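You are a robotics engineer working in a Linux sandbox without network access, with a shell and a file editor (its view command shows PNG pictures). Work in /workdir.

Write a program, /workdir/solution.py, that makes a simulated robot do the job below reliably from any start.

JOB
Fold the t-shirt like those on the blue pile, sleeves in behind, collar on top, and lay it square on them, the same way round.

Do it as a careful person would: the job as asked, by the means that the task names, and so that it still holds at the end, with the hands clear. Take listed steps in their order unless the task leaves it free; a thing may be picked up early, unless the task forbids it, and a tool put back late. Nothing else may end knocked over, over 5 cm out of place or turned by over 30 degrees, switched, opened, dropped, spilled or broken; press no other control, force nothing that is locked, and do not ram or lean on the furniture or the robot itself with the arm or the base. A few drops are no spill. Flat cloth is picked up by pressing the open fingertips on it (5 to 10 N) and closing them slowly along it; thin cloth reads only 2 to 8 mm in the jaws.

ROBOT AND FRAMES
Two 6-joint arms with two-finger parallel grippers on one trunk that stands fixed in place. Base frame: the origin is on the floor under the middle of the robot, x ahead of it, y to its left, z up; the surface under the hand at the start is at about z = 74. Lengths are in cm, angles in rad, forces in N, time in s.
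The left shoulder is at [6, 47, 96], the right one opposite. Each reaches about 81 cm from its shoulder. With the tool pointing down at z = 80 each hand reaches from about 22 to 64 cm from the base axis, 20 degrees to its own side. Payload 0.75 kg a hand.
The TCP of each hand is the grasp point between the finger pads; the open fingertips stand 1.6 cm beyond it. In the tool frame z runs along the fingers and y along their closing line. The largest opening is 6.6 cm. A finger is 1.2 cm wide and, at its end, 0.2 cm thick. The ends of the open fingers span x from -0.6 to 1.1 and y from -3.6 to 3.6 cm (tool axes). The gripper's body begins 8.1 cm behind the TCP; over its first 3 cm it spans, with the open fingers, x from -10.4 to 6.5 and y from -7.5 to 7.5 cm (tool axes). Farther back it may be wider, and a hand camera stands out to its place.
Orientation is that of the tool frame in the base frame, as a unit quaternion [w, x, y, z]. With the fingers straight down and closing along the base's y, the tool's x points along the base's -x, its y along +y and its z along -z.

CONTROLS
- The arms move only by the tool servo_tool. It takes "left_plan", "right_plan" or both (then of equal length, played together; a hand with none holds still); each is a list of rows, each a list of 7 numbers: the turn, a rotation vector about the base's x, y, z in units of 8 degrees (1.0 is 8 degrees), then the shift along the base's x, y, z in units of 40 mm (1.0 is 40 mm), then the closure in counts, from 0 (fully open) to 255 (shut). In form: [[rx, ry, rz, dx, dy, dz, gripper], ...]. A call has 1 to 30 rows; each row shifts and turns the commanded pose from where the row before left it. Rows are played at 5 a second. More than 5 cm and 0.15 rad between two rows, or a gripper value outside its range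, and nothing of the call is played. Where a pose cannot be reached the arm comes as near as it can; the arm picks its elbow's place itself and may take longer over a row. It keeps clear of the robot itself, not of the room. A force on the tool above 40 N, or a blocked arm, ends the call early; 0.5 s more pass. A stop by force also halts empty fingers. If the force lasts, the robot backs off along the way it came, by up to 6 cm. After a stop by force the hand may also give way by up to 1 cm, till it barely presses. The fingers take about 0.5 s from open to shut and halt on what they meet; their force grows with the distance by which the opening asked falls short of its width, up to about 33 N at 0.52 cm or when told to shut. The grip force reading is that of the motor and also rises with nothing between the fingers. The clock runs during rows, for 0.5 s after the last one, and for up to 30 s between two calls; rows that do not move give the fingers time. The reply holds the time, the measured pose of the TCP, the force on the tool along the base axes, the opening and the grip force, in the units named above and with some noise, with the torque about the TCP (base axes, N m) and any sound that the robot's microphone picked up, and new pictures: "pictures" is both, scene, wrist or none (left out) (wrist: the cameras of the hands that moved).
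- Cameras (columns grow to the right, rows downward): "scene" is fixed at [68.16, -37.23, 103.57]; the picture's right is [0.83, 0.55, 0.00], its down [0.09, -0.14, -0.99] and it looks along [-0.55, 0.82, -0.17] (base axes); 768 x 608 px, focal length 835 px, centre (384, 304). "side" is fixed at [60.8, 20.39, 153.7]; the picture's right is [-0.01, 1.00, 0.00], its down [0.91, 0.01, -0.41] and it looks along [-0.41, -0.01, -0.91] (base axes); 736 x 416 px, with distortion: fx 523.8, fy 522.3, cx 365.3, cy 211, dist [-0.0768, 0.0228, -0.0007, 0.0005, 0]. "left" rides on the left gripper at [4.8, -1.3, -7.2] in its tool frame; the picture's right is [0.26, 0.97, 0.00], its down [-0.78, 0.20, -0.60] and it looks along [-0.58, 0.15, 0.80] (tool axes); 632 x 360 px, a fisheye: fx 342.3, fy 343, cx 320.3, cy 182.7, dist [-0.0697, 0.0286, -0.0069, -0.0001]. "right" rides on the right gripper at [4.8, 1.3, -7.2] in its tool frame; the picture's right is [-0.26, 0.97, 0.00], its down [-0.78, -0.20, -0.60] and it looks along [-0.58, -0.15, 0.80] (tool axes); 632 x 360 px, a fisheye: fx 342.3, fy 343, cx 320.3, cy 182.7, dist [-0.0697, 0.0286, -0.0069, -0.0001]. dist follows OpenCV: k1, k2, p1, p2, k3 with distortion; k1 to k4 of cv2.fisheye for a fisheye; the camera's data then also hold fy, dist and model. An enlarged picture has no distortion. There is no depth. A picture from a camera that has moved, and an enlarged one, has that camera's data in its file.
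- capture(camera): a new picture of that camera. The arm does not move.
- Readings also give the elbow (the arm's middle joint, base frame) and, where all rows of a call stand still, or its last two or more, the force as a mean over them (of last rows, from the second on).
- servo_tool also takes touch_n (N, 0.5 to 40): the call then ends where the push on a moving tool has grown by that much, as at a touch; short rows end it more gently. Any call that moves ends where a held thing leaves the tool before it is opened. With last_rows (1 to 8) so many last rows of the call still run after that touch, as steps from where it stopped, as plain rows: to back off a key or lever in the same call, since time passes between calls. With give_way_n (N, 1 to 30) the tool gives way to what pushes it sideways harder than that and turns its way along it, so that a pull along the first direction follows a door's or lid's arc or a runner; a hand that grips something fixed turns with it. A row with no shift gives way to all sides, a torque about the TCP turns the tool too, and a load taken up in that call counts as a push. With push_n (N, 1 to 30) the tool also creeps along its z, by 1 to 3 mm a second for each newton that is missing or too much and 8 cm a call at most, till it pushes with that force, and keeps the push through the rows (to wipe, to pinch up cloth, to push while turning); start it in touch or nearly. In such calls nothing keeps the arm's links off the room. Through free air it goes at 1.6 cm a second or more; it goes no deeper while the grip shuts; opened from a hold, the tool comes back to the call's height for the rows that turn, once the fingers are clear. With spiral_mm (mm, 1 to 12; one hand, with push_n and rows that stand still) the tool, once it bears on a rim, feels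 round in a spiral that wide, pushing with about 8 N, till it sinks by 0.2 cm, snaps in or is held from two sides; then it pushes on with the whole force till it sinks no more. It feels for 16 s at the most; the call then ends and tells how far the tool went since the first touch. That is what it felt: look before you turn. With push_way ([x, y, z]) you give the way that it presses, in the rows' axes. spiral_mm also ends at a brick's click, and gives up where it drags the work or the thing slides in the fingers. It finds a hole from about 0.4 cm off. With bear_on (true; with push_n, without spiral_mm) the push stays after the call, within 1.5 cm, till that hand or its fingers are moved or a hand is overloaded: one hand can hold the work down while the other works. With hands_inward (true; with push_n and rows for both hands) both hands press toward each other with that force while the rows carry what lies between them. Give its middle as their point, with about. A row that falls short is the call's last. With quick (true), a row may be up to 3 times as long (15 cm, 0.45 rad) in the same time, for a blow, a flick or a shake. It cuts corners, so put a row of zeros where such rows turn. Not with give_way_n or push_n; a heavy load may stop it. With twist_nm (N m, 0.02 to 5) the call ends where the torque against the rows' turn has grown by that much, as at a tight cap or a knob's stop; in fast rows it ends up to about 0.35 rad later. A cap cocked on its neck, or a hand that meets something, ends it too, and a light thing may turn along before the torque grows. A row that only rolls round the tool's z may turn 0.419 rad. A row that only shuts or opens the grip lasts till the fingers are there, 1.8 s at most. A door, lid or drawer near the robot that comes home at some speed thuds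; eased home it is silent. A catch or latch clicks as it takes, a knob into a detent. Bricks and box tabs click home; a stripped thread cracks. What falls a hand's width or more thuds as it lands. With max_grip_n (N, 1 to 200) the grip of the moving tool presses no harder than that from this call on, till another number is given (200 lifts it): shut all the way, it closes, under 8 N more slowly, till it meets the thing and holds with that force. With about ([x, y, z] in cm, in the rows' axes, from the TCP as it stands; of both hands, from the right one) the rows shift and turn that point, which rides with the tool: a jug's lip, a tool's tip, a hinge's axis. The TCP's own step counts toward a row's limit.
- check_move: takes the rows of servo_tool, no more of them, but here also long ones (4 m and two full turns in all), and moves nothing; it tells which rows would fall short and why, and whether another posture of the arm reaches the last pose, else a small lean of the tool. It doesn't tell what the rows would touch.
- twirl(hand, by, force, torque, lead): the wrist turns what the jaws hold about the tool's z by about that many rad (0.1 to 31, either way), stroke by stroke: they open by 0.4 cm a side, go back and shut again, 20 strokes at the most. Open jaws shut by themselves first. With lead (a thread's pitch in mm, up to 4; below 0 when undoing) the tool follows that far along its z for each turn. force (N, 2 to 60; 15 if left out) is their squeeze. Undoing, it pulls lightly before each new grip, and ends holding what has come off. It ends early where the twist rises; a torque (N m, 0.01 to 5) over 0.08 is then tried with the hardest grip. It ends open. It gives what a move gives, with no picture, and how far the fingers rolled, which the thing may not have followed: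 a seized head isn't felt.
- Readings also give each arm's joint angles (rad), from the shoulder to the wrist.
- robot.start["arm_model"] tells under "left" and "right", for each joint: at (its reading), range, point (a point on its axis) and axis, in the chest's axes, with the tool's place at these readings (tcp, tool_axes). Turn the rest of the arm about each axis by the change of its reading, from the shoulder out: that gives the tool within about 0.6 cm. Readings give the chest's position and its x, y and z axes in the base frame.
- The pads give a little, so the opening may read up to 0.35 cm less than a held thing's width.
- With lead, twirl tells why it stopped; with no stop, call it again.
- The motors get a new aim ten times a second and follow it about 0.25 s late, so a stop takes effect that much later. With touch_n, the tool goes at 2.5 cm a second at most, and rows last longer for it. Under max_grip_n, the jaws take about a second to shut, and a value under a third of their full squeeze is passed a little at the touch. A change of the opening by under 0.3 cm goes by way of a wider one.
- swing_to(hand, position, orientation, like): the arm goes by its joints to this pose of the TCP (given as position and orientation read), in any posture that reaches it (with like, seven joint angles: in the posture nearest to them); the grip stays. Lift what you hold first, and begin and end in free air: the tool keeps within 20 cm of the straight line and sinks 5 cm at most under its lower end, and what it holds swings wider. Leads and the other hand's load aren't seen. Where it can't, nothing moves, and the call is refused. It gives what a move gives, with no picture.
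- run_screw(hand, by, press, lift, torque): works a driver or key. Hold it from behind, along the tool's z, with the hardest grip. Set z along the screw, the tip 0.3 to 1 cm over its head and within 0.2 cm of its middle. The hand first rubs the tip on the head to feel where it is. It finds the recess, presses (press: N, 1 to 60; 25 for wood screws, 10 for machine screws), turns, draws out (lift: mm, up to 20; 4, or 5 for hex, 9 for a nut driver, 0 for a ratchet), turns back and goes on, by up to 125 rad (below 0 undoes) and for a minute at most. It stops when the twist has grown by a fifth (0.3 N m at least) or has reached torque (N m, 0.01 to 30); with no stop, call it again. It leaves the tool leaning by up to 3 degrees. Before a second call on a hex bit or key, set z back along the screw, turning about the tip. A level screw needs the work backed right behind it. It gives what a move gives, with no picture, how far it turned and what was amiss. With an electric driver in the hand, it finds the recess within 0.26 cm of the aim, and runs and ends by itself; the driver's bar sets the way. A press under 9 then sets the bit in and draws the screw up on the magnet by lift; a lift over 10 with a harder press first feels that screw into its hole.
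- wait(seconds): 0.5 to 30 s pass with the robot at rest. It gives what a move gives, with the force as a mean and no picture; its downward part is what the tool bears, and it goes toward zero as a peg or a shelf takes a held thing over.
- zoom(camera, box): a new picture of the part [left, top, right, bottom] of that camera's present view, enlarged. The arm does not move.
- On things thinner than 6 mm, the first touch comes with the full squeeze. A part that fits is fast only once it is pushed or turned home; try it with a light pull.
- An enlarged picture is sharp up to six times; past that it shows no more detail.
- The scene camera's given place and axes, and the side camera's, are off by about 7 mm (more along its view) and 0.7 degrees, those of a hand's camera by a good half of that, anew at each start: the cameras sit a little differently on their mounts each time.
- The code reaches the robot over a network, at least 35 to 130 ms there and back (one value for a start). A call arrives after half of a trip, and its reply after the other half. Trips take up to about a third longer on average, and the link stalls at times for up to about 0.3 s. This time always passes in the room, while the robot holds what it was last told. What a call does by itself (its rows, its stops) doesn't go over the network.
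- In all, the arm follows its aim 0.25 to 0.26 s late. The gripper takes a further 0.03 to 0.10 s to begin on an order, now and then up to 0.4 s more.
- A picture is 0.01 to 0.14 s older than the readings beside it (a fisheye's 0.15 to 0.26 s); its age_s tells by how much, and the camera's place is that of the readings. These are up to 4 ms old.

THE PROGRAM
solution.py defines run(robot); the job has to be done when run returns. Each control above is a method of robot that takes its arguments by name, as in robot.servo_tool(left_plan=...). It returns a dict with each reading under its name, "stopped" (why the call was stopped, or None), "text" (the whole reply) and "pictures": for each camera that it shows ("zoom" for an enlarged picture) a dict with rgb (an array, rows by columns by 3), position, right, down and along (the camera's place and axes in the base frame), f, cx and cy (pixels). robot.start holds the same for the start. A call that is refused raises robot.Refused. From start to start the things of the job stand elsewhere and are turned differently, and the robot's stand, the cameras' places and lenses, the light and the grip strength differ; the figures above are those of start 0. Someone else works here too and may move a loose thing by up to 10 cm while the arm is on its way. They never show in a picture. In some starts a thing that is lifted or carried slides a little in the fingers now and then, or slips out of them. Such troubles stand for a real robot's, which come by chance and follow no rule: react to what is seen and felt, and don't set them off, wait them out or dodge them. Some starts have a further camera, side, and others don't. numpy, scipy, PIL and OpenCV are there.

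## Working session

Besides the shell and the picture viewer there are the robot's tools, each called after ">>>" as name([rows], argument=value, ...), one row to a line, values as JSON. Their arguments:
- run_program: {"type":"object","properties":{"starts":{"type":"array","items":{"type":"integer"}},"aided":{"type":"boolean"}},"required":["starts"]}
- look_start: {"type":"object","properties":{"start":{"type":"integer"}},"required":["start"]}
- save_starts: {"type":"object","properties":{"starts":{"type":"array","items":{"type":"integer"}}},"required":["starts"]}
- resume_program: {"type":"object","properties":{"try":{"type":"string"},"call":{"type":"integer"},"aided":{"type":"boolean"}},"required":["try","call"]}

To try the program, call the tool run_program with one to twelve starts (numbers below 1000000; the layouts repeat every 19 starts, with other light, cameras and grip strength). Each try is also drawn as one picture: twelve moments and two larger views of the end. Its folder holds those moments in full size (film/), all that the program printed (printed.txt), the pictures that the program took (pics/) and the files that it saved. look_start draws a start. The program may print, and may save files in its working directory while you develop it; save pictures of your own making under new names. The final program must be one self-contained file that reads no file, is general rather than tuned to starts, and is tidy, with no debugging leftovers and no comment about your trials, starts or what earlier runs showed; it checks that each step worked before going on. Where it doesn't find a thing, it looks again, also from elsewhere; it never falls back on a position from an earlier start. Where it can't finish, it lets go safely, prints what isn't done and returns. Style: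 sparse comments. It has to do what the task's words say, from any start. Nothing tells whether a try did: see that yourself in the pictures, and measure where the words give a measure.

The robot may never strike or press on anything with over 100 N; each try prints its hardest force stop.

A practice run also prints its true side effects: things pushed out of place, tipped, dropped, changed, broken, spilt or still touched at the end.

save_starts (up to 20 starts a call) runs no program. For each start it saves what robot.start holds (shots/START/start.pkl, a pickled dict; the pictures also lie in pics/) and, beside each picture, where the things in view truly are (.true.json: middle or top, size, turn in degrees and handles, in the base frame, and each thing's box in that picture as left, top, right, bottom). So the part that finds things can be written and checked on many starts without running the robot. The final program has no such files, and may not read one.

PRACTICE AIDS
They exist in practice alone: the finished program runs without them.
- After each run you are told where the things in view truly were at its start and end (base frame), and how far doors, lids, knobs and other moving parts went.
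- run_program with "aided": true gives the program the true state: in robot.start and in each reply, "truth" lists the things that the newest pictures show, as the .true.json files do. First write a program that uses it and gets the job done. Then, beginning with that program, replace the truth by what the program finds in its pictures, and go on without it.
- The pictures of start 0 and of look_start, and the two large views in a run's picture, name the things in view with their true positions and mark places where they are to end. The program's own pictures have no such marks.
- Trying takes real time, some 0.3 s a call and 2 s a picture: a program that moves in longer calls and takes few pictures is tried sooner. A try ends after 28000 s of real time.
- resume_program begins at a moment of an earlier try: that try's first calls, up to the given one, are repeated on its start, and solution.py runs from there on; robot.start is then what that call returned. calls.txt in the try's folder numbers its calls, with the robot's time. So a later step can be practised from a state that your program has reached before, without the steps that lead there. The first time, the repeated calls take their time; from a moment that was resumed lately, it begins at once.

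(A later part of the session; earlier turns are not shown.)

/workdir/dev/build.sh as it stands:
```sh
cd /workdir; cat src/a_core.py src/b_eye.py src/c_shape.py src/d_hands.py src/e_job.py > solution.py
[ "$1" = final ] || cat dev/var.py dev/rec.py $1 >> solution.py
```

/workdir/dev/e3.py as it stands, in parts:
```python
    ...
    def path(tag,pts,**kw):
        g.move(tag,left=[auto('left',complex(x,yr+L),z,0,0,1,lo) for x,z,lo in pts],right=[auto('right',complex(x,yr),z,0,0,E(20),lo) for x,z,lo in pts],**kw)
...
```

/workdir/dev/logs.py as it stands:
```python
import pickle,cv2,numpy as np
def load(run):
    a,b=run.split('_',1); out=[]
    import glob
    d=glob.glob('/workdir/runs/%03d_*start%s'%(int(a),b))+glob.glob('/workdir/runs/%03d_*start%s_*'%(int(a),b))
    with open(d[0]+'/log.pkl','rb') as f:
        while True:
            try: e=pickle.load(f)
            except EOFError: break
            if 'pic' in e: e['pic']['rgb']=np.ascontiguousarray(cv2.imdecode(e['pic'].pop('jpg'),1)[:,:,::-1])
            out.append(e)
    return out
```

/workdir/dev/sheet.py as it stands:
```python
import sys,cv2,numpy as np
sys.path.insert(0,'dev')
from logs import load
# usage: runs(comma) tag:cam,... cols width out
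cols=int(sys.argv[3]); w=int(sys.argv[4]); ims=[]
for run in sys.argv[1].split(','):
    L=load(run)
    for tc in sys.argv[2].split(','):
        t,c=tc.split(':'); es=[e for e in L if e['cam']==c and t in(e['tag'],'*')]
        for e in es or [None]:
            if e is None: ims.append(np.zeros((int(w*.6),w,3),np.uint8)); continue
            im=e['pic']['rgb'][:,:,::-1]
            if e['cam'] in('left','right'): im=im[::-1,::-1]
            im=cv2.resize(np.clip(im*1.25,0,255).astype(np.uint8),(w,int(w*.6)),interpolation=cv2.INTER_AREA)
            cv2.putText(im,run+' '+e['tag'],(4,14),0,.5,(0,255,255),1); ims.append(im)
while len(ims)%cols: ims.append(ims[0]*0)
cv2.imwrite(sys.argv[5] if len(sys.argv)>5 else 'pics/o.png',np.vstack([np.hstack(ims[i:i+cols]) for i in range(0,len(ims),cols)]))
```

```bash
cd /workdir; grep -B2 -E "STOP|TROUBLE" runs/009_*/out.txt | cut -c1-260; grep -v "lifted t=.*44" runs/009_start13/out.txt | cut -c1-150; grep -E " P[01]|box" runs/009_start5/out.txt runs/009_start3/out.txt | cut -c10-150
```

```text
runs/009_start13/out.txt-111 slide.stroke.approach.lifted t=121/261 r p=[ 21.8 -39.6   5.3] yaw=4 ln=1 err=[-0.2 -0.1  1.3] F=[1. 0. 2.] op=6.59
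runs/009_start13/out.txt-112 slide.stroke.settle.lifted t=122/262 r p=[ 22.1 -39.4   1.3] yaw=4 ln=1 err=[ 0.  -0.   0.1] F=[1. 1. 4.] op=6.59
runs/009_start13/out.txt:   STOP None ["right hand out of reach, approached as far as the arm can: row 3 (row 3: the arm would meet the robot's body; short by 0.4 cm and 0.0 rad)"]
runs/009_start13/out.txt-113 slide.stroke.lifted t=123/262 r p=[ 22.1 -39.5   1.3] yaw=4 ln=1 err=[ 0.  -0.   0.1] F=[1. 1. 3.] op=6.59
runs/009_start13/out.txt:   STOP None ["right hand out of reach, approached as far as the arm can: row 1 (row 1: the arm would meet the robot's body; short by 1.2 cm and 0.017 rad)"]
runs/009_start13/out.txt:   TROUBLE slide.stroke._t ('a move was cut short: out of reach',)
layout 13 {'unflop': 'edge', 't_deep': 2.8, 'tbite': 4.5} wall 220.732563495636
    T centre=[45.2,13.7,74.7] corners=[[68.2,-9.9,74.6],[66.8,27.6,76.9],[23.2,39.1,74.3],[31.8,-15.2,75.3]] top_z=77.8 own_corners=[[44.3,24.4,76.7],
    P1 centre=[45.2,-43.3,76.9] yaw=-91.0 tilt=0
    P0 centre=[45.8,-44.3,74.9] yaw=-93.0 tilt=0
MAP 1 
errors [-0.2 -0.2 -0.2 -0.4 -0.2 -1. ] [-1.8 -0.1 -0.1  4.8  0.2 -1.6]
   box  (44.6-43.5j) ang -1.8  35.6 x 27.2 skew -1.1 emblem (-5.4-0.1j)
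25 slide.stroke.approach.lifted t=25/67 r p=[ 37.5 -59.   24.8] yaw=94 ln=6 err=[0.  0.1 0.7] F=[ 3. -1.  2.] op=6.59
26 slide.stroke.approach.lifted t=27/70 r p=[ 40.4 -60.1   4.7] yaw=93 ln=7 err=[-0.5  0.2  0.7] F=[-4.  2.  1.] op=6.59
27 slide.stroke.settle.lifted t=28/71 r p=[ 40.8 -60.2   0.9] yaw=93 ln=7 err=[-0.7  0.3  0.6] F=[-4.  1.  2.] op=6.59
28 slide.stroke.lifted t=30/74 r p=[ 46.7 -56.4   1.5] yaw=104 ln=7 err=[-0.7  0.3  0.5] F=[-5.  1.  2.] op=6.59
29 slide.stroke.rise.lifted t=32/76 r p=[ 43.3 -56.1  21.7] yaw=106 ln=5 err=[-0.6 -0.2 -0.4] F=[-0.  0. -2.] op=6.59
    P1 centre=[46.7,-40.4,76.9] yaw=-82.0 tilt=0
MAP 2 slide.look_at_pile
   box slide.look_at_pile (46.2-40.9j) ang 7.3  35.6 x 27.1 skew 0.7 emblem (-5.2-0.1j)
43 slide.stroke.approach.lifted t=46/108 r p=[ 26.6 -51.2   5.1] yaw=13 ln=3 err=[0.  0.1 1.1] F=[1. 0. 2.] op=6.59
44 slide.stroke.settle.lifted t=47/109 r p=[ 26.7 -51.3   0.9] yaw=13 ln=3 err=[0.2 0.  0.9] F=[1. 1. 4.] op=6.59
45 slide.stroke.lifted t=49/112 r p=[ 28.3 -50.8   1.7] yaw=16 ln=5 err=[-0.2 -0.   0.7] F=[ 4. -0. -3.] op=6.59
46 slide.stroke.rise.lifted t=51/115 r p=[ 28.4 -51.2  22.3] yaw=18 ln=5 err=[-0.5 -0.2  0.3] F=[ 0.  0. -3.] op=6.59
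    P1 centre=[47.4,-39.9,76.9] yaw=-80.0 tilt=0
MAP 3 slide.look_at_pile
   box slide.look_at_pile (47-40.4j) ang 9.0  35.7 x 27.1 skew 0.5 emblem (-5.3-0.2j)
60 slide.stroke.approach.lifted t=65/146 r p=[ 40.4 -58.4   4.9] yaw=103 ln=7 err=[-0.6 -0.1  0.9] F=[-3.  2.  1.] op=6.59
61 slide.stroke.settle.lifted t=66/147 r p=[ 40.8 -58.3   0.9] yaw=103 ln=7 err=[-0.7 -0.1  0.8] F=[-3.  1.  2.] op=6.59
62 slide.stroke.lifted t=68/151 r p=[ 41.4 -57.4   1.8] yaw=105 ln=7 err=[-0.5  0.1  0.8] F=[-4.  2.  1.] op=6.59
63 slide.stroke.rise.lifted t=70/153 r p=[ 37.9 -56.7  21.8] yaw=107 ln=5 err=[-0.5 -0.2 -0.2] F=[ 1.  0. -3.] op=6.59
    P1 centre=[47.4,-39.5,76.9] yaw=-81.0 tilt=0
MAP 4 slide.look_at_pile
   box slide.look_at_pile (47-40j) ang 8.1  35.6 x 27.3 skew 0.5 emblem (-5.3-0.1j)
76 slide.stroke.approach.lifted t=83/184 r p=[ 50.9 -23.   24.2] yaw=102 ln=9 err=[-0.2 -0.3  0.2] F=[-6. -3. -2.] op=6.59
77 slide.stroke.approach.lifted t=85/186 r p=[ 53.8 -21.4   4.5] yaw=101 ln=14 err=[-0.6 -0.5  0.5] F=[-6. -4.  1.] op=6.59
78 slide.stroke.settle.lifted t=86/188 r p=[ 54.6 -20.9   0.8] yaw=101 ln=14 err=[-0.5 -0.5  0.3] F=[-6. -4.  2.] op=6.59
79 slide.stroke.lifted t=88/191 r p=[ 54.9 -26.2   1.4] yaw=91 ln=13 err=[-0.3 -0.3  0.4] F=[-6. -4.  1.] op=6.59
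80 slide.stroke.rise.lifted t=89/193 r p=[ 51.8 -27.7  21. ] yaw=93 ln=9 err=[ 0.1 -0.2 -1. ] F=[6. 3. 1.] op=6.59
    P1 centre=[46.1,-43.2,76.9] yaw=-90.0 tilt=0
MAP 5 slide.look_at_pile
   box slide.look_at_pile (45.6-43.6j) ang -0.7  35.3 x 27.1 skew 1.7 emblem (-5.6-0.2j)
93 slide.stroke.approach.lifted t=102/221 r p=[ 62.1 -47.5  24.2] yaw=0 ln=6 err=[-0.3 -0.2  0.2] F=[-10.  -1.  -4.] op=6.59
94 slide.stroke.approach.lifted t=103/223 r p=[ 65.8 -47.5   4.2] yaw=1 ln=5 err=[-0.4 -0.3  0.2] F=[-10.  -0.  -0.] op=6.59
95 slide.stroke.settle.lifted t=104/224 r p=[ 66.1 -47.3   1.1] yaw=1 ln=5 err=[-0.5 -0.3  0.3] F=[-10.   0.   2.] op=6.59
96 slide.stroke.lifted t=106/229 r p=[ 64.4 -47.4   1.2] yaw=1 ln=5 err=[-0.7  0.2  0.2] F=[-11.  -1.   1.] op=6.59
97 slide.stroke.rise.lifted t=108/231 r p=[ 61.2 -47.4  20.3] yaw=0 ln=5 err=[-0.2  0.1 -1.7] F=[ 0.  0. -2.] op=6.59
    P1 centre=[42.9,-42.7,76.9] yaw=-91.0 tilt=0
MAP 6 slide.look_at_pile
   box slide.look_at_pile (42.5-43j) ang -2.0  35.5 x 27.1 skew 1.8 emblem (-5.4-0.3j)
110 slide.stroke.approach.lifted t=119/258 r p=[ 22.4 -39.6  25.1] yaw=4 ln=5 err=[ 0.1 -0.   1. ] F=[3. 2. 1.] op=6.59
111 slide.stroke.approach.lifted t=121/261 r p=[ 21.8 -39.6   5.3] yaw=4 ln=1 err=[-0.2 -0.1  1.3] F=[1. 0. 2.] op=6.59
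112 slide.stroke.settle.lifted t=122/262 r p=[ 22.1 -39.4   1.3] yaw=4 ln=1 err=[ 0.  -0.   0.1] F=[1. 1. 4.] op=6.59
   STOP None ["right hand out of reach, approached as far as the arm can: row 3 (row 3: the arm would meet the robot's body; short by 0.4 cm and 0.0 r
113 slide.stroke.lifted t=123/262 r p=[ 22.1 -39.5   1.3] yaw=4 ln=1 err=[ 0.  -0.   0.1] F=[1. 1. 3.] op=6.59
   STOP None ["right hand out of reach, approached as far as the arm can: row 1 (row 1: the arm would meet the robot's body; short by 1.2 cm and 0.017
   TROUBLE slide.stroke._t ('a move was cut short: out of reach',)
start5/out.txt:    P1 centre=[44.9,-42.0,76.9] yaw=-105.0 tilt=0
start5/out.txt:    P0 centre=[44.9,-42.3,74.9] yaw=-107.0 tilt=0
start5/out.txt:   box  (44.1-42.4j) ang -14.9  35.7 x 27.2 skew -1.5 emblem (-5.2+0j)
start5/out.txt:    P1 centre=[45.3,-39.8,76.9] yaw=-96.0 tilt=0
start5/out.txt:   box slide.look_at_pile (44.5-40.5j) ang -6.1  35.3 x 27.1 skew -0.7 emblem (-5-0j)
start5/out.txt:    P1 centre=[45.3,-38.8,76.9] yaw=-92.0 tilt=0
start5/out.txt:   box slide.look_at_pile (44.6-39.4j) ang -2.3  35.4 x 27.0 skew -0.7 emblem (-5.1-0.2j)
start5/out.txt:   box slide.look_at_pile (44.6-39.5j) ang -2.0  35.3 x 27.2 skew -0.9 emblem (-5-0j)
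start5/out.txt:    P1 centre=[45.3,-38.7,76.9] yaw=-92.0 tilt=0
start5/out.txt:   box slide.look_at_pile (44.6-39.4j) ang -1.9  35.3 x 27.0 skew -1.0 emblem (-5-0j)
start5/out.txt:    P1 centre=[44.9,-42.9,76.9] yaw=-103.0 tilt=0
start5/out.txt:   box slide.look_at_pile (44.3-43.2j) ang -14.0  35.1 x 27.2 skew 1.6 emblem (-5.2-0.2j)
start3/out.txt:    P1 centre=[42.6,-43.8,76.9] yaw=-98.0 tilt=0
start3/out.txt:    P0 centre=[43.0,-44.9,74.9] yaw=-101.0 tilt=0
start3/out.txt:   box  (41.9-43.9j) ang -8.1  35.6 x 27.1 skew -1.5 emblem (-5.4-0.1j)
start3/out.txt:    P1 centre=[43.2,-41.2,76.9] yaw=-87.0 tilt=0
start3/out.txt:   box slide.look_at_pile (42.4-41.3j) ang 2.7  35.7 x 27.3 skew -2.9 emblem (-5.5+0.1j)
start3/out.txt:    P1 centre=[43.1,-40.2,76.9] yaw=-84.0 tilt=0
start3/out.txt:   box slide.look_at_pile (42.3-40.4j) ang 5.5  35.7 x 27.5 skew -2.5 emblem (-5.5+0.2j)
start3/out.txt:    P1 centre=[42.6,-44.8,76.9] yaw=-98.0 tilt=0
start3/out.txt:   box slide.look_at_pile (41.9-44.7j) ang -7.5  35.6 x 27.5 skew -1.4 emblem (-5.6-0.1j)
```

```bash
cd /workdir; sh dev/build.sh; python3 -c "import solution"
```

```text
(no output)
```

>>> run_program(starts=[18,16,13,7,1,8,5,17,12,2,3,0], aided=true)

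```text
start 18: the program ran to its end; ended at 50 s after 51 calls; force stops 0; side effects: none; picture: runs/010_start18/film.png
truly, at the start (base frame, cm): blue work t-shirt middle [47.7, 16.0, 74.7], its own corners (two of the hem, then the upper outer ends) [[47.0, 26.7, 76.7], [27.5, 41.7, 74.2], [42.6, 6.2, 77.1], [62.6, -1.5, 76.2]], the middle of its top edge [48.5, -14.0, 74.2], 67% lying open
truly, at the end (base frame, cm): blue work t-shirt middle [51.2, 20.6, 74.7], its own corners (two of the hem, then the upper outer ends) [[64.6, 49.6, 77.8], [31.6, 46.0, 74.2], [44.4, 10.4, 77.1], [64.4, 2.5, 76.2]], the middle of its top edge [50.3, -9.9, 74.2], 72% lying open; folded blue t-shirt middle [43.3, -40.7, 76.9], turned -88.0 degrees
Not done: a place that is needed lies out of reach

start 16: the program ran to its end; ended at 53 s after 51 calls; force stops 0; side effects: none; picture: runs/010_start16/film.png
truly, at the start (base frame, cm): blue work t-shirt middle [46.4, 13.5, 74.7], its own corners (two of the hem, then the upper outer ends) [[45.2, 24.2, 76.7], [25.1, 38.3, 74.2], [41.7, 3.5, 77.1], [62.0, -3.3, 76.2]], the middle of its top edge [48.5, -16.4, 74.2], 68% lying open
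truly, at the end (base frame, cm): blue work t-shirt middle [54.4, 38.6, 75.5], its own corners (two of the hem, then the upper outer ends) [[63.7, 48.4, 78.9], [40.0, 45.4, 74.2], [51.4, 32.4, 76.9], [57.7, 23.8, 76.1]], the middle of its top edge [50.2, 12.0, 74.2], 37% lying open; folded blue t-shirt middle [51.6, -43.5, 76.9], turned -86.0 degrees; folded blue t-shirt middle [52.1, -44.0, 74.9], turned -89.0 degrees
Not done: the print of a shirt is not to be seen

start 13: the program ran to its end; ended at 91 s after 90 calls; force stops 0; side effects: none; picture: runs/010_start13/film.png
truly, at the start (base frame, cm): blue work t-shirt middle [45.2, 13.7, 74.7], its own corners (two of the hem, then the upper outer ends) [[44.3, 24.4, 76.7], [24.6, 39.0, 74.2], [40.3, 3.8, 77.1], [60.4, -3.5, 76.2]], the middle of its top edge [46.6, -16.3, 74.2], 67% lying open
truly, at the end (base frame, cm): blue work t-shirt middle [43.2, 3.7, 74.9], its own corners (two of the hem, then the upper outer ends) [[56.0, 40.1, 75.0], [55.0, 35.3, 74.3], [49.0, -16.6, 74.1], [36.6, -12.7, 74.8]], the middle of its top edge [41.7, -25.6, 75.1], 43% lying open; folded blue t-shirt middle [45.2, -43.3, 76.9], turned -91.0 degrees
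Not done: a place that is needed lies out of reach

start 7: the program ran to its end; ended at 81 s after 88 calls; force stops 0; side effects: shop tee is still touched; picture: runs/010_start7/film.png
truly, at the start (base frame, cm): blue work t-shirt middle [46.6, 12.0, 74.7], its own corners (two of the hem, then the upper outer ends) [[48.1, 22.6, 76.7], [32.3, 41.4, 74.2], [39.5, 3.5, 77.1], [57.4, -8.2, 76.2]], the middle of its top edge [41.0, -17.5, 74.2], 67% lying open
truly, at the end (base frame, cm): blue work t-shirt middle [51.3, 13.4, 87.2], its own corners (two of the hem, then the upper outer ends) [[52.0, 19.2, 80.4], [44.8, 31.9, 74.2], [55.4, 4.4, 74.1], [49.0, 8.2, 80.7]], the middle of its top edge [53.1, 3.6, 74.9], 15% lying open
Not done: a move was cut short: out of reach

start 1: the program ran to its end; ended at 44 s after 53 calls; force stops 0; side effects: none; picture: runs/010_start1/film.png
truly, at the start (base frame, cm): blue work t-shirt middle [51.6, 13.2, 74.7], its own corners (two of the hem, then the upper outer ends) [[51.1, 23.9, 76.7], [31.9, 39.3, 74.2], [46.3, 3.5, 77.1], [66.1, -4.6, 76.2]], the middle of its top edge [51.7, -16.8, 74.2], 67% lying open
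truly, at the end (base frame, cm): blue work t-shirt middle [53.3, 18.9, 74.7], its own corners (two of the hem, then the upper outer ends) [[70.9, 47.0, 78.7], [34.5, 44.2, 74.2], [46.9, 8.3, 77.0], [66.0, 2.6, 75.9]], the middle of its top edge [54.2, -11.5, 74.2], 68% lying open; folded blue t-shirt middle [52.5, -41.9, 76.9], turned -101.0 degrees; folded blue t-shirt middle [52.7, -42.7, 74.9], turned -103.0 degrees
Not done: a place that is needed lies out of reach

start 8: the program ran to its end; ended at 49 s after 51 calls; force stops 0; side effects: none; picture: runs/010_start8/film.png
truly, at the start (base frame, cm): blue work t-shirt middle [49.6, 12.6, 74.7], its own corners (two of the hem, then the upper outer ends) [[48.9, 23.3, 76.7], [29.5, 38.3, 74.2], [44.5, 2.8, 77.1], [64.4, -4.9, 76.2]], the middle of its top edge [50.3, -17.4, 74.2], 67% lying open
truly, at the end (base frame, cm): blue work t-shirt middle [59.8, 31.3, 75.3], its own corners (two of the hem, then the upper outer ends) [[64.8, 45.2, 78.7], [44.3, 41.8, 74.2], [55.7, 26.0, 76.9], [62.5, 14.9, 76.1]], the middle of its top edge [54.0, 5.5, 75.7], 44% lying open; folded blue t-shirt middle [44.1, -43.0, 76.9], turned -104.0 degrees
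Not done: a place that is needed lies out of reach

start 5: the program ran to its end; ended at 46 s after 55 calls; force stops 0; side effects: none; picture: runs/010_start5/film.png
truly, at the start (base frame, cm): blue work t-shirt middle [47.9, 11.4, 74.7], its own corners (two of the hem, then the upper outer ends) [[49.0, 22.1, 76.7], [32.5, 40.2, 74.2], [41.1, 2.6, 77.1], [59.4, -8.5, 76.2]], the middle of its top edge [43.3, -18.3, 74.2], 67% lying open; folded blue t-shirt middle [44.9, -42.0, 76.9], turned -105.0 degrees; folded blue t-shirt middle [44.9, -42.3, 74.9], turned -107.0 degrees
truly, at the end (base frame, cm): blue work t-shirt middle [59.8, 25.1, 75.4], its own corners (two of the hem, then the upper outer ends) [[71.3, 41.3, 77.6], [42.5, 46.2, 74.6], [60.6, 21.5, 78.2], [62.6, 11.2, 75.6]], the middle of its top edge [48.0, -1.7, 76.3], 46% lying open; folded blue t-shirt middle [44.9, -42.0, 76.9], turned -105.0 degrees
Not done: a place that is needed lies out of reach

start 17: the program ran to its end; ended at 54 s after 51 calls; force stops 0; side effects: none; picture: runs/010_start17/film.png
truly, at the start (base frame, cm): blue work t-shirt middle [47.7, 14.4, 74.7], its own corners (two of the hem, then the upper outer ends) [[49.4, 25.0, 76.7], [33.9, 44.1, 74.2], [40.4, 6.0, 77.1], [58.1, -6.0, 76.2]], the middle of its top edge [41.5, -15.0, 74.2], 67% lying open; folded blue t-shirt middle [43.5, -45.7, 76.9], turned -77.0 degrees
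truly, at the end (base frame, cm): blue work t-shirt middle [61.7, 35.7, 75.6], its own corners (two of the hem, then the upper outer ends) [[75.1, 41.9, 78.0], [47.7, 48.1, 74.2], [57.9, 30.3, 76.9], [60.3, 21.2, 75.7]], the middle of its top edge [51.7, 10.8, 74.4], 36% lying open; folded blue t-shirt middle [43.5, -45.7, 76.9], turned -77.0 degrees
Not done: the print of a shirt is not to be seen

start 12: the program ran to its end; ended at 54 s after 51 calls; force stops 0; side effects: none; picture: runs/010_start12/film.png
truly, at the start (base frame, cm): blue work t-shirt middle [47.5, 13.4, 74.7], its own corners (two of the hem, then the upper outer ends) [[49.2, 24.0, 76.7], [33.7, 43.1, 74.2], [40.2, 5.0, 77.1], [57.9, -7.0, 76.2]], the middle of its top edge [41.3, -16.0, 74.2], 68% lying open
truly, at the end (base frame, cm): blue work t-shirt middle [60.2, 29.4, 75.5], its own corners (two of the hem, then the upper outer ends) [[70.8, 41.2, 79.8], [45.6, 42.7, 74.3], [55.7, 26.0, 76.3], [60.0, 11.5, 76.0]], the middle of its top edge [44.4, 10.0, 74.5], 40% lying open; folded blue t-shirt middle [47.0, -46.3, 76.9], turned -91.0 degrees; folded blue t-shirt middle [47.6, -47.3, 74.9], turned -94.0 degrees
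Not done: a place that is needed lies out of reach

start 2: the program ran to its end; ended at 54 s after 47 calls; force stops 0; side effects: shop tee is still touched; picture: runs/010_start2/film.png
truly, at the start (base frame, cm): blue work t-shirt middle [47.2, 14.1, 74.7], its own corners (two of the hem, then the upper outer ends) [[46.3, 24.8, 76.7], [26.6, 39.4, 74.2], [42.3, 4.2, 77.1], [62.4, -3.1, 76.2]], the middle of its top edge [48.6, -15.9, 74.2], 67% lying open; folded blue t-shirt middle [50.6, -40.5, 76.9], turned -81.0 degrees; folded blue t-shirt middle [51.0, -40.3, 74.9], turned -83.0 degrees
truly, at the end (base frame, cm): blue work t-shirt middle [48.7, 16.6, 76.1], its own corners (two of the hem, then the upper outer ends) [[51.2, 43.5, 87.9], [29.9, 42.7, 74.2], [43.1, 6.0, 77.1], [63.5, -0.1, 76.1]], the middle of its top edge [50.2, -13.7, 74.2], 67% lying open; folded blue t-shirt middle [50.6, -40.5, 76.9], turned -81.0 degrees; folded blue t-shirt middle [51.0, -40.3, 74.9], turned -83.0 degrees
Not done: a move was cut short: stopped in row 4 (right hand): the held thing left the tool; the commanded pose is now the measured one

start 3: the program ran to its end; ended at 49 s after 51 calls; force stops 0; side effects: none; picture: runs/010_start3/film.png
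truly, at the start (base frame, cm): blue work t-shirt middle [51.9, 12.0, 74.7], its own corners (two of the hem, then the upper outer ends) [[50.5, 22.6, 76.7], [30.2, 36.4, 74.2], [47.4, 1.9, 77.1], [67.8, -4.5, 76.2]], the middle of its top edge [54.6, -17.9, 74.2], 67% lying open
truly, at the end (base frame, cm): blue work t-shirt middle [61.9, 32.8, 75.5], its own corners (two of the hem, then the upper outer ends) [[67.1, 47.2, 79.3], [47.1, 36.8, 74.2], [59.1, 27.2, 76.0], [66.9, 17.6, 76.0]], the middle of its top edge [55.6, 9.0, 75.4], 40% lying open; folded blue t-shirt middle [42.6, -43.8, 76.9], turned -98.0 degrees; folded blue t-shirt middle [43.0, -44.9, 74.9], turned -101.0 degrees
Not done: a place that is needed lies out of reach

start 0: the program ran to its end; ended at 205 s after 195 calls; force stops 0; side effects: shop pile was pushed out of place; shop tee is still touched; picture: runs/010_start0/film.png
truly, at the start (base frame, cm): blue work t-shirt middle [47.1, 19.2, 74.7], its own corners (two of the hem, then the upper outer ends) [[48.1, 29.9, 76.7], [31.4, 47.8, 74.2], [40.4, 10.3, 77.1], [58.8, -0.5, 76.2]], the middle of its top edge [42.9, -10.5, 74.2], 67% lying open
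truly, at the end (base frame, cm): blue work t-shirt middle [69.3, -21.9, 87.8], its own corners (two of the hem, then the upper outer ends) [[62.1, -10.4, 74.4], [68.5, -34.2, 86.7], [74.0, -35.5, 89.9], [66.5, -8.2, 74.1]], the middle of its top edge [74.2, -23.1, 74.2], 15% lying open; folded blue t-shirt middle [46.1, -21.0, 76.9], turned -69.0 degrees
truly, parts that move: mailer left inner wall turns from 90 (shut) to 0 (open) degrees: -0 at the start, -0 to -0 on the way, -0 at the end; mailer left wall top turns from 90 (shut) to 0 (open) degrees: -0 at the start, -0 to -0 on the way, -0 at the end; mailer left outer wall turns from 90 (shut) to 0 (open) degrees: -0 at the start, -0 to -0 on the way, -0 at the end; mailer left front ear turns from 90 (shut) to 0 (open) degrees: -0 at the start, -0 to -0 on the way, -0 at the end
Not done: a move was cut short: stopped in row 8 (left hand): the held thing left the tool; the commanded pose is now the measured one
```

```bash
cd /workdir; cat > dev/maps.py <<'E'
import sys,cv2,glob,numpy as np,os
# usage: run starts maps cols [scale] [crop x0,x1,y0,y1]
run=int(sys.argv[1]); cols=int(sys.argv[4]); sc=float(sys.argv[5]) if len(sys.argv)>5 else .7; ims=[]
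x0,x1,y0,y1=map(int,sys.argv[6].split(',')) if len(sys.argv)>6 else (16,84,-40,60)
S=sys.argv[2].split(',') if sys.argv[2]!='all' else sorted([d.split('start')[1] for d in glob.glob('runs/%03d_*'%run)],key=int)
for s in S:
    for k in sys.argv[3].split(','):
        fs=sorted(glob.glob('runs/%03d_*start%s/map*.jpg'%(run,s)),key=lambda f:int(f.split('map')[1][:-4]))
        k=int(k)
        if k>len(fs) or not fs: continue
        f=fs[k-1 if k>0 else k]
        im=cv2.imread(f)[(90-x1)*5:(90-x0)*5,(66-y1)*5:(66-y0)*5]; im=cv2.resize(im,None,fx=sc,fy=sc,interpolation=cv2.INTER_AREA if sc<1 else cv2.INTER_CUBIC); cv2.putText(im,f'{s}:{os.path.basename(f)[3:-4]}',(4,14),0,.5,(0,0,255),1); ims.append(im)
while len(ims)%cols: ims.append(ims[0]*0)
cv2.imwrite('pics/o.png',np.vstack([np.hstack(ims[i:i+cols]) for i in range(0,len(ims),cols)]))
E
python3 dev/maps.py 10 all 2,3 4 .8; for s in 18 16 13 1 8 5 17 12 3 0; do echo == $s; grep -E "open_corner(.press|.shut|.rise)? " runs/010_start$s/out.txt | cut -c1-140 | tail -n 4; done
```

```text
== 18
29 open_corner.shut t=29/88 l p=[49.5 29.2  0.5] yaw=59 ln=2 err=[-0.   0.1  0.5] F=[-2. -0.  6.] op=0.33
31 open_corner t=33/155 l p=[67.7 51.   2. ] yaw=59 ln=7 err=[-0.6 -0.3 -0.5] F=[-10.  -0.   1.] op=0.33
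35 open_corner t=40/304 l p=[68.  51.2  2.2] yaw=59 ln=7 err=[-0.3 -0.1 -0.4] F=[-9. -1.  1.] op=4.02
39 open_corner.rise t=42/348 l p=[65.2 52.9 20.3] yaw=58 ln=11 err=[-0.3  0.  -2.2] F=[ 2. -0. -2.] op=4.02
== 16
29 open_corner.shut t=28/97 l p=[47.1 26.7  0.4] yaw=58 ln=3 err=[-0.3  0.2  0.4] F=[-6.  3.  4.] op=0.42
31 open_corner t=32/181 l p=[66.3 49.2  1.9] yaw=59 ln=4 err=[-0.5 -0.3 -0.2] F=[-12.  -0.   2.] op=0.42
35 open_corner t=43/456 l p=[66.5 49.3  1.4] yaw=59 ln=5 err=[-0.4 -0.2 -0.8] F=[ 7. -0.  1.] op=4.03
39 open_corner.rise t=45/479 l p=[63.8 50.8 20. ] yaw=58 ln=6 err=[-0.1 -0.2 -2. ] F=[ 0. -0. -3.] op=4.03
== 13
29 open_corner.shut t=34/239 l p=[45.2 28.9  0.4] yaw=13 ln=1 err=[0.1 0.  0.8] F=[-2.  1. 11.] op=0.65
31 open_corner t=37/326 l p=[61.6 49.8  1.8] yaw=13 ln=2 err=[-0.7  0.  -0.2] F=[-9. -1.  2.] op=0.34
35 open_corner t=48/493 l p=[61.8 49.7  1.7] yaw=13 ln=2 err=[-0.5 -0.1 -0.4] F=[-5. -0.  1.] op=4.05
39 open_corner.rise t=50/509 l p=[59.3 51.2 19.6] yaw=13 ln=3 err=[-0.2  0.  -2.3] F=[ 2.  0. -2.] op=4.05
== 1
31 open_corner.shut t=29/123 l p=[53.2 25.6  0.5] yaw=60 ln=3 err=[-0.3  0.1  0.2] F=[-6.  3.  4.] op=0.31
33 open_corner t=33/270 l p=[73.  47.8  2.5] yaw=60 ln=21 err=[-0.8 -0.2 -0.5] F=[-11.   0.   2.] op=0.31
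37 open_corner t=34/315 l p=[73.4 47.9  2.6] yaw=60 ln=22 err=[-0.5 -0.1 -0.5] F=[-8.  0.  1.] op=4.03
41 open_corner.rise t=36/356 l p=[71.4 49.2 20.5] yaw=60 ln=24 err=[-0.  -0.  -2.5] F=[ 1.  1. -2.] op=4.03
== 8
29 open_corner.shut t=34/217 l p=[50.  27.7  0.4] yaw=14 ln=2 err=[-0.2 -0.1  0.5] F=[-2.  1.  8.] op=0.85
31 open_corner t=37/334 l p=[67.4 47.9  2.2] yaw=14 ln=8 err=[-0.3 -0.4  0. ] F=[-4. -1.  3.] op=0.7
35 open_corner t=39/388 l p=[67.5 48.1  2.2] yaw=14 ln=8 err=[-0.2 -0.2 -0.1] F=[-2. -0.  3.] op=4.0
39 open_corner.rise t=41/437 l p=[64.9 49.8 20. ] yaw=15 ln=9 err=[ 0.  -0.  -2.2] F=[ 3.  0. -2.] op=4.0
== 5
33 open_corner.shut t=31/148 l p=[51.2 22.4  0.6] yaw=52 ln=4 err=[-0.2  0.2  0.4] F=[-2.  0.  4.] op=0.34
35 open_corner t=35/285 l p=[73.2 41.8  2.6] yaw=51 ln=25 err=[-0.7 -0.3 -0.5] F=[-11.   0.   2.] op=0.34
39 open_corner t=36/323 l p=[73.4 41.8  2.7] yaw=52 ln=25 err=[-0.6 -0.2 -0.6] F=[-7.  0.  2.] op=3.95
43 open_corner.rise t=38/356 l p=[71.6 43.7 20.7] yaw=54 ln=27 err=[-0.1  0.2 -2.5] F=[ 8.  0. -1.] op=3.95
== 17
29 open_corner.shut t=34/247 l p=[51.9 26.   0.4] yaw=45 ln=1 err=[-0.3 -0.   0.3] F=[-4.  2.  5.] op=0.59
31 open_corner t=38/371 l p=[76.4 42.9  2.1] yaw=45 ln=33 err=[-0.6 -0.1 -0.5] F=[-7. -0.  3.] op=0.56
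35 open_corner t=44/475 l p=[76.6 42.7  2.1] yaw=45 ln=34 err=[-0.4 -0.3 -0.5] F=[-7. -0.  4.] op=4.03
39 open_corner.rise t=46/497 l p=[74.7 44.  19.7] yaw=44 ln=34 err=[-0.1 -0.  -2.9] F=[ 2.  0. -2.] op=4.03
== 12
29 open_corner.shut t=34/181 l p=[50.9 27.1  0.5] yaw=-2 ln=1 err=[-0.2 -0.   0.3] F=[-3.  0.  4.] op=0.7
31 open_corner t=38/318 l p=[73.1 43.1  2.9] yaw=-2 ln=23 err=[-0.  -0.3  0.1] F=[-1. -1.  5.] op=0.64
35 open_corner t=44/494 l p=[72.9 43.6  2.7] yaw=-2 ln=22 err=[-0.1  0.2 -0.2] F=[-8.  1.  3.] op=4.0
39 open_corner.rise t=46/518 l p=[70.5 44.1 20.5] yaw=-4 ln=25 err=[-0.3 -0.1 -2.3] F=[ 3.  1. -2.] op=4.03
== 3
29 open_corner.shut t=33/180 l p=[52.4 24.6  0.5] yaw=63 ln=1 err=[-0.4  0.   0.1] F=[-2.  1.  3.] op=0.72
31 open_corner t=37/293 l p=[69.9 47.9  2.3] yaw=63 ln=13 err=[-0.4 -0.8 -0.2] F=[-11.  -1.   4.] op=0.38
35 open_corner t=39/375 l p=[69.9 47.9  1.7] yaw=62 ln=14 err=[-0.3 -0.8 -0.8] F=[11. -1.  3.] op=3.95
39 open_corner.rise t=41/437 l p=[67.3 50.  20.1] yaw=63 ln=14 err=[-0.3 -0.2 -2.3] F=[ 1. -0. -3.] op=3.95
== 0
31 open_corner.shut t=31/105 l p=[50.2 31.7  0.4] yaw=54 ln=1 err=[-0.1  0.1  0.4] F=[-3.  1.  7.] op=0.35
33 open_corner t=35/185 l p=[73.4 50.3  2.2] yaw=53 ln=22 err=[-0.7  0.1 -0.7] F=[-12.  -0.   1.] op=0.35
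37 open_corner t=41/340 l p=[73.6 50.3  2.2] yaw=53 ln=23 err=[-0.4  0.1 -0.8] F=[ 1. -0.  0.] op=4.05
41 open_corner.rise t=43/385 l p=[71.4 51.  20.3] yaw=56 ln=26 err=[-0.2 -0.3 -2.6] F=[ 1.  1. -2.] op=4.05
```

View /workdir/pics/o.png

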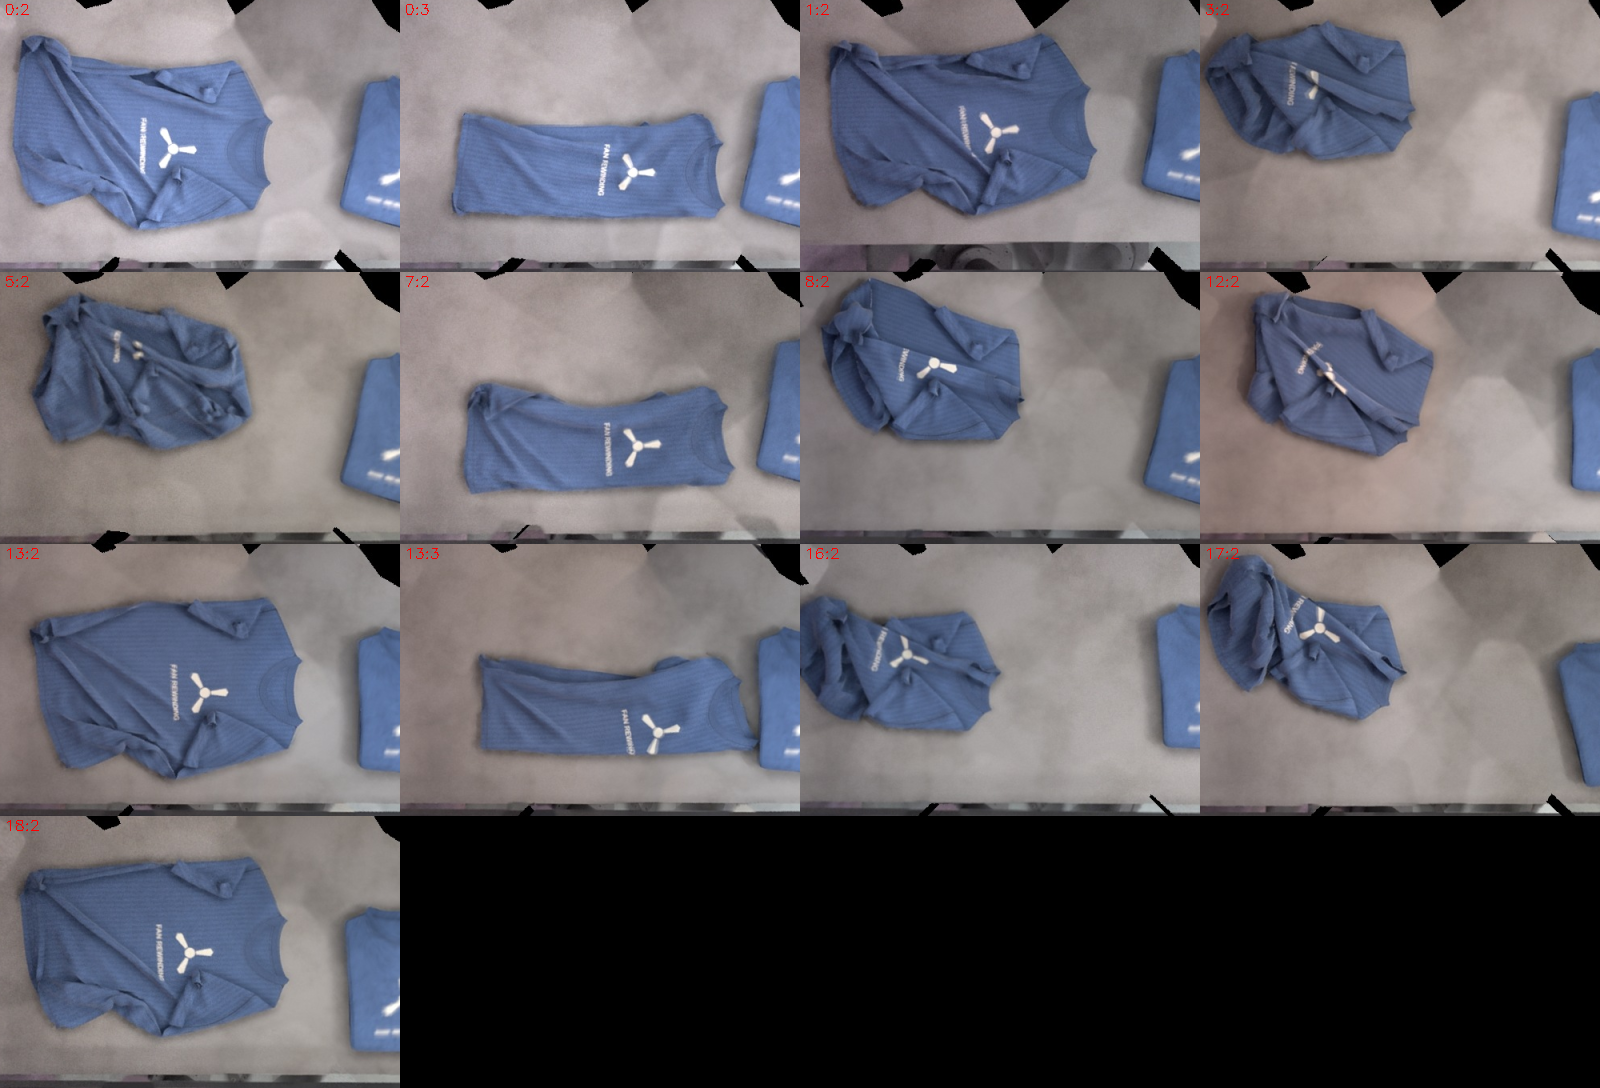

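```bash
cd /workdir; python3 dev/maps.py 10 0 3,4,5,6 2 1.5; grep -vE "^    T|approach" runs/010_start0/out.txt | cut -c1-135 | tail -n +14; python3 dev/sheet.py 10_0 '*:side' 4 420 pics/o2.png
```

```text
56 fold_sides.pinch.press.settle t=58/441 l p=[62.5 52.7  0.4] yaw=-89 ln=2 err=[-0.4  0.  -0.1] F=[-4. -0.  2.] op=4.0
56 fold_sides.pinch.press.settle t=58/441 r p=[60.7 -1.5  0.7] yaw=59 ln=41 err=[-0.2 -0.7  0.3] F=[-8. -4.  5.] op=4.0
59 fold_sides.pinch.press t=59/465 l p=[62.7 52.7  0.2] yaw=-89 ln=2 err=[-0.2  0.   0.4] F=[-4. -0.  8.] op=4.0
59 fold_sides.pinch.press t=59/465 r p=[60.8 -1.4  0.7] yaw=59 ln=41 err=[-0.1 -0.6  0.7] F=[-8. -6.  8.] op=4.0
62 fold_sides.pinch.shut t=61/498 l p=[62.8 52.7  0.2] yaw=-90 ln=1 err=[-0.1  0.   0.5] F=[-8. -2.  8.] op=0.32
62 fold_sides.pinch.shut t=61/498 r p=[60.8 -0.7  0.7] yaw=59 ln=44 err=[-0.1  0.1  0.9] F=[5. 3. 7.] op=0.27
65 fold_sides.carry t=66/557 l p=[54.7 41.  51.7] yaw=-86 ln=37 err=[ 0.9 -0.2 -1.2] F=[ 4. -0.  2.] op=0.3
65 fold_sides.carry t=66/557 r p=[ 54.8 -14.4  50.7] yaw=62 ln=51 err=[ 0.6  0.5 -1.5] F=[5. 4. 3.] op=0.27
68 fold_sides.carry t=69/601 l p=[27.8 41.1 25.8] yaw=-85 ln=12 err=[ 0.2 -0.1  0.4] F=[ 4. -0.  1.] op=0.3
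68 fold_sides.carry t=69/601 r p=[ 27.6 -15.   25. ] yaw=62 ln=10 err=[-0.  -0.2  0.1] F=[3. 5. 1.] op=0.27
71 fold_sides.carry t=73/637 l p=[54.7 41.   1.3] yaw=-84 ln=1 err=[-0.7 -0.1 -0.3] F=[-6.  0.  1.] op=0.3
71 fold_sides.carry t=73/637 r p=[ 54.8 -14.9   1.2] yaw=62 ln=1 err=[-0.6 -0.   0.2] F=[-10.  -6.   4.] op=0.27
76 fold_sides t=74/658 l p=[55.8 41.2  1.5] yaw=-84 ln=1 err=[-0.6  0.  -0.3] F=[-2.  1.  1.] op=3.97
76 fold_sides t=74/658 r p=[ 55.8 -15.2   1.3] yaw=62 ln=1 err=[-0.6 -0.3  0.1] F=[-10.  -6.   2.] op=4.02
79 fold_sides.rise t=76/671 l p=[52.8 41.5 20.8] yaw=-82 ln=2 err=[-0.3 -0.2 -1.9] F=[ 0.  1. -3.] op=3.97
79 fold_sides.rise t=76/671 r p=[ 53.3 -17.2  20.8] yaw=63 ln=0 err=[-0.3  0.  -1.4] F=[ 1.  0. -3.] op=4.02
MAP 3 
   box  (41.2+13.1j) ang -90.8  67.2 x 22.6 skew 7.4 emblem (11.6-0.3j)
94 fold_across.pinch.press.settle t=92/702 l p=[49.3 15.7  0.7] yaw=3 ln=1 err=[-0.2  0.5 -0. ] F=[-2.  2.  3.] op=3.46
94 fold_across.pinch.press.settle t=92/702 r p=[32.9 15.8  0.6] yaw=50 ln=29 err=[-0.4 -0.3  0.7] F=[ -4. -11.   7.] op=3.48
97 fold_across.pinch.press t=93/722 l p=[49.5 15.6  0.5] yaw=3 ln=1 err=[-0.   0.4  0.6] F=[-4.  3. 10.] op=3.46
97 fold_across.pinch.press t=93/722 r p=[33.  16.   0.6] yaw=50 ln=29 err=[-0.3 -0.2  1.2] F=[-4. -9. 10.] op=3.48
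100 fold_across.pinch.shut t=95/753 l p=[49.8 15.7  0.5] yaw=2 ln=1 err=[0.3 0.5 0.7] F=[-3.  3. 12.] op=0.59
100 fold_across.pinch.shut t=95/753 r p=[33.3 16.4  0.6] yaw=50 ln=32 err=[-0.   0.2  1.3] F=[-1.  1. 10.] op=0.57
103 fold_across.carry t=100/798 l p=[57.7 20.9 39.1] yaw=73 ln=31 err=[ 0.5 -0.1 -1.7] F=[ 8. -5.  4.] op=0.19
103 fold_across.carry t=100/798 r p=[51.3  5.  38.5] yaw=120 ln=54 err=[ 0.5  0.1 -1.6] F=[7. 7. 3.] op=0.27
106 fold_across.lay.carry t=102/815 l p=[69.  22.7 36.7] yaw=74 ln=47 err=[ 0.2 -0.1 -1. ] F=[-6.  2. -3.] op=0.19
106 fold_across.lay.carry t=102/815 r p=[62.4  6.5 36.2] yaw=120 ln=78 err=[ 0.2 -0.1 -0.7] F=[-8. -8. -3.] op=0.27
109 fold_across.lay.carry t=106/849 l p=[38.2 35.9  2. ] yaw=75 ln=1 err=[0.1 0.1 0.4] F=[ 0. -0.  2.] op=0.19
109 fold_across.lay.carry t=106/849 r p=[31.5 19.1  1.5] yaw=120 ln=35 err=[ 0.2 -0.7  0.4] F=[1. 1. 2.] op=0.24
114 fold_across.lay t=108/864 l p=[36.7 36.4  1.5] yaw=75 ln=1 err=[-0.4  0.2 -0.4] F=[ 5. -2. -3.] op=4.02
114 fold_across.lay t=108/864 r p=[30.6 19.3  1.1] yaw=120 ln=35 err=[ 0.3 -0.9 -0.3] F=[ -2. -10.   2.] op=4.02
117 fold_across.lay.rise t=110/876 l p=[32.4 37.9 22.2] yaw=78 ln=2 err=[-0.5  0.2 -0.5] F=[ 1.  0. -3.] op=4.02
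117 fold_across.lay.rise t=110/876 r p=[29.9 19.9 19.6] yaw=121 ln=39 err=[-0.2 -0.4 -2.6] F=[-0.  0. -2.] op=4.02
MAP 4 look_at_pile
   box look_at_pile (45.2-42j) ang -13.2  35.7 x 27.2 skew -1.2 emblem (-5.2-0.1j)
132 slide.stroke.settle t=127/895 r p=[ 44.5 -59.7   1.1] yaw=78 ln=9 err=[-0.7  0.   0.7] F=[-3.  1.  2.] op=6.43
134 slide.stroke t=131/903 r p=[ 55.4 -37.6   2.2] yaw=115 ln=10 err=[-0.6  0.5  1. ] F=[-12.   0.  12.] op=6.51
    P0 centre=[48.2,-30.5,74.9] yaw=-75.0 tilt=0
    P1 centre=[46.8,-25.3,76.9] yaw=-66.0 tilt=0
136 slide.stroke.rise t=133/905 r p=[ 52.  -39.2  21.3] yaw=115 ln=3 err=[-0.2 -0.2 -0.9] F=[-0. -0. -3.] op=6.59
MAP 5 slide.look_at_pile
   box slide.look_at_pile (46.3-28j) ang 23.9  37.7 x 31.7 skew -5.6 emblem (-4.4+2.3j)
151 slide.stroke.settle t=150/926 r p=[ 47.4 -47.6   1.2] yaw=115 ln=10 err=[-0.8 -0.3  0.7] F=[-5. -1.  2.] op=6.59
153 slide.stroke t=152/929 r p=[ 46.2 -43.1   1.6] yaw=114 ln=10 err=[-0.7 -0.2  0.4] F=[-3. -1.  1.] op=6.59
    P0 centre=[47.3,-25.9,74.9] yaw=-78.0 tilt=0
    P1 centre=[46.1,-21.0,76.9] yaw=-69.0 tilt=0
155 slide.stroke.rise t=154/932 r p=[ 42.7 -43.7  21.8] yaw=115 ln=4 err=[-0.3 -0.3 -0.3] F=[ 1. -1. -3.] op=6.59
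MAP 6 slide.look_at_pile
   box slide.look_at_pile (45.4-23.7j) ang 21.6  37.7 x 31.6 skew -5.2 emblem (-4.3+2.1j)
   box  (50.1+20.7j) ang -17.9  36.8 x 31.1 skew 9.9 emblem (-4.2+0.1j)
170 stack.pinch.press.settle t=171/957 l p=[39.8 37.4  0.5] yaw=-104 ln=1 err=[0.1 0.3 0.3] F=[-0. -1.  4.] op=5.02
170 stack.pinch.press.settle t=171/957 r p=[34.3 12.3  0.5] yaw=74 ln=20 err=[-0.6 -0.5  0.3] F=[-5. -9.  5.] op=5.0
173 stack.pinch.press t=172/966 l p=[39.9 37.4  0.3] yaw=-104 ln=1 err=[0.2 0.2 0.6] F=[-1.  1. 12.] op=4.97
175 stack.pinch.shut t=180/1014 l p=[40.  37.3  0.3] yaw=-104 ln=1 err=[0.4 0.1 0.7] F=[-2.  0. 13.] op=0.32
175 stack.pinch.shut t=180/1014 r p=[34.8 12.3  0.5] yaw=74 ln=20 err=[-0.1 -0.5  0.4] F=[-0. -1.  4.] op=0.24
178 stack.pinch t=182/1029 l p=[40.1 37.2  0.2] yaw=-104 ln=1 err=[0.4 0.  1.1] F=[-8.  2. 24.] op=5.48
178 stack.pinch t=182/1029 r p=[34.4 12.5  0.4] yaw=74 ln=20 err=[-0.5 -0.3  0.8] F=[0. 1. 4.] op=5.64
181 stack.pinch.shut t=189/1076 l p=[40.8 37.   0.3] yaw=-104 ln=3 err=[ 1.2 -0.2  1.3] F=[ 2.  0. 21.] op=0.27
181 stack.pinch.shut t=189/1076 r p=[35.  12.4  0.4] yaw=74 ln=21 err=[ 0.1 -0.4  0.9] F=[-1. -5.  5.] op=0.32
184 stack.pinch t=191/1089 l p=[40.4 37.1  0.2] yaw=-104 ln=2 err=[ 0.8 -0.   1.7] F=[-8.  3. 31.] op=5.51
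184 stack.pinch t=191/1089 r p=[34.4 12.8  0.3] yaw=74 ln=21 err=[-0.4 -0.   1.4] F=[ -4. -10.  11.] op=5.64
187 stack.pinch.shut t=198/1142 l p=[41.3 36.8  0.2] yaw=-104 ln=4 err=[ 1.7 -0.3  1.8] F=[ 1. -0. 27.] op=0.46
187 stack.pinch.shut t=198/1142 r p=[35.3 12.6  0.3] yaw=73 ln=21 err=[ 0.4 -0.2  1.5] F=[ 1.  0. 10.] op=0.35
190 stack.carry t=203/1179 l p=[61.8 13.  42. ] yaw=-89 ln=50 err=[-0.1 -0.  -0.9] F=[-6.  4. -4.] op=0.3
190 stack.carry t=203/1179 r p=[ 62.8 -12.9  39.9] yaw=88 ln=47 err=[ 0.6  0.2 -2.2] F=[ 2.  2. -1.] op=0.32
193 stack.lay.carry t=205/1209 l p=[60.4 -3.4 40.1] yaw=-66 ln=70 err=[0. 0. 0.] F=[-6.  6. -3.] op=0.0
193 stack.lay.carry t=205/1209 r p=[ 70.2 -27.7  39.6] yaw=110 ln=50 err=[0. 0. 0.] F=[6. 2. 0.] op=0.32
   STOP stopped in row 8 (left hand): the held thing left the tool; the commanded pose is now the measured one []
   TROUBLE stack.lay.carry._t ('a move was cut short: stopped in row 8 (left hand): the held thing left the tool; the commanded pose is
```

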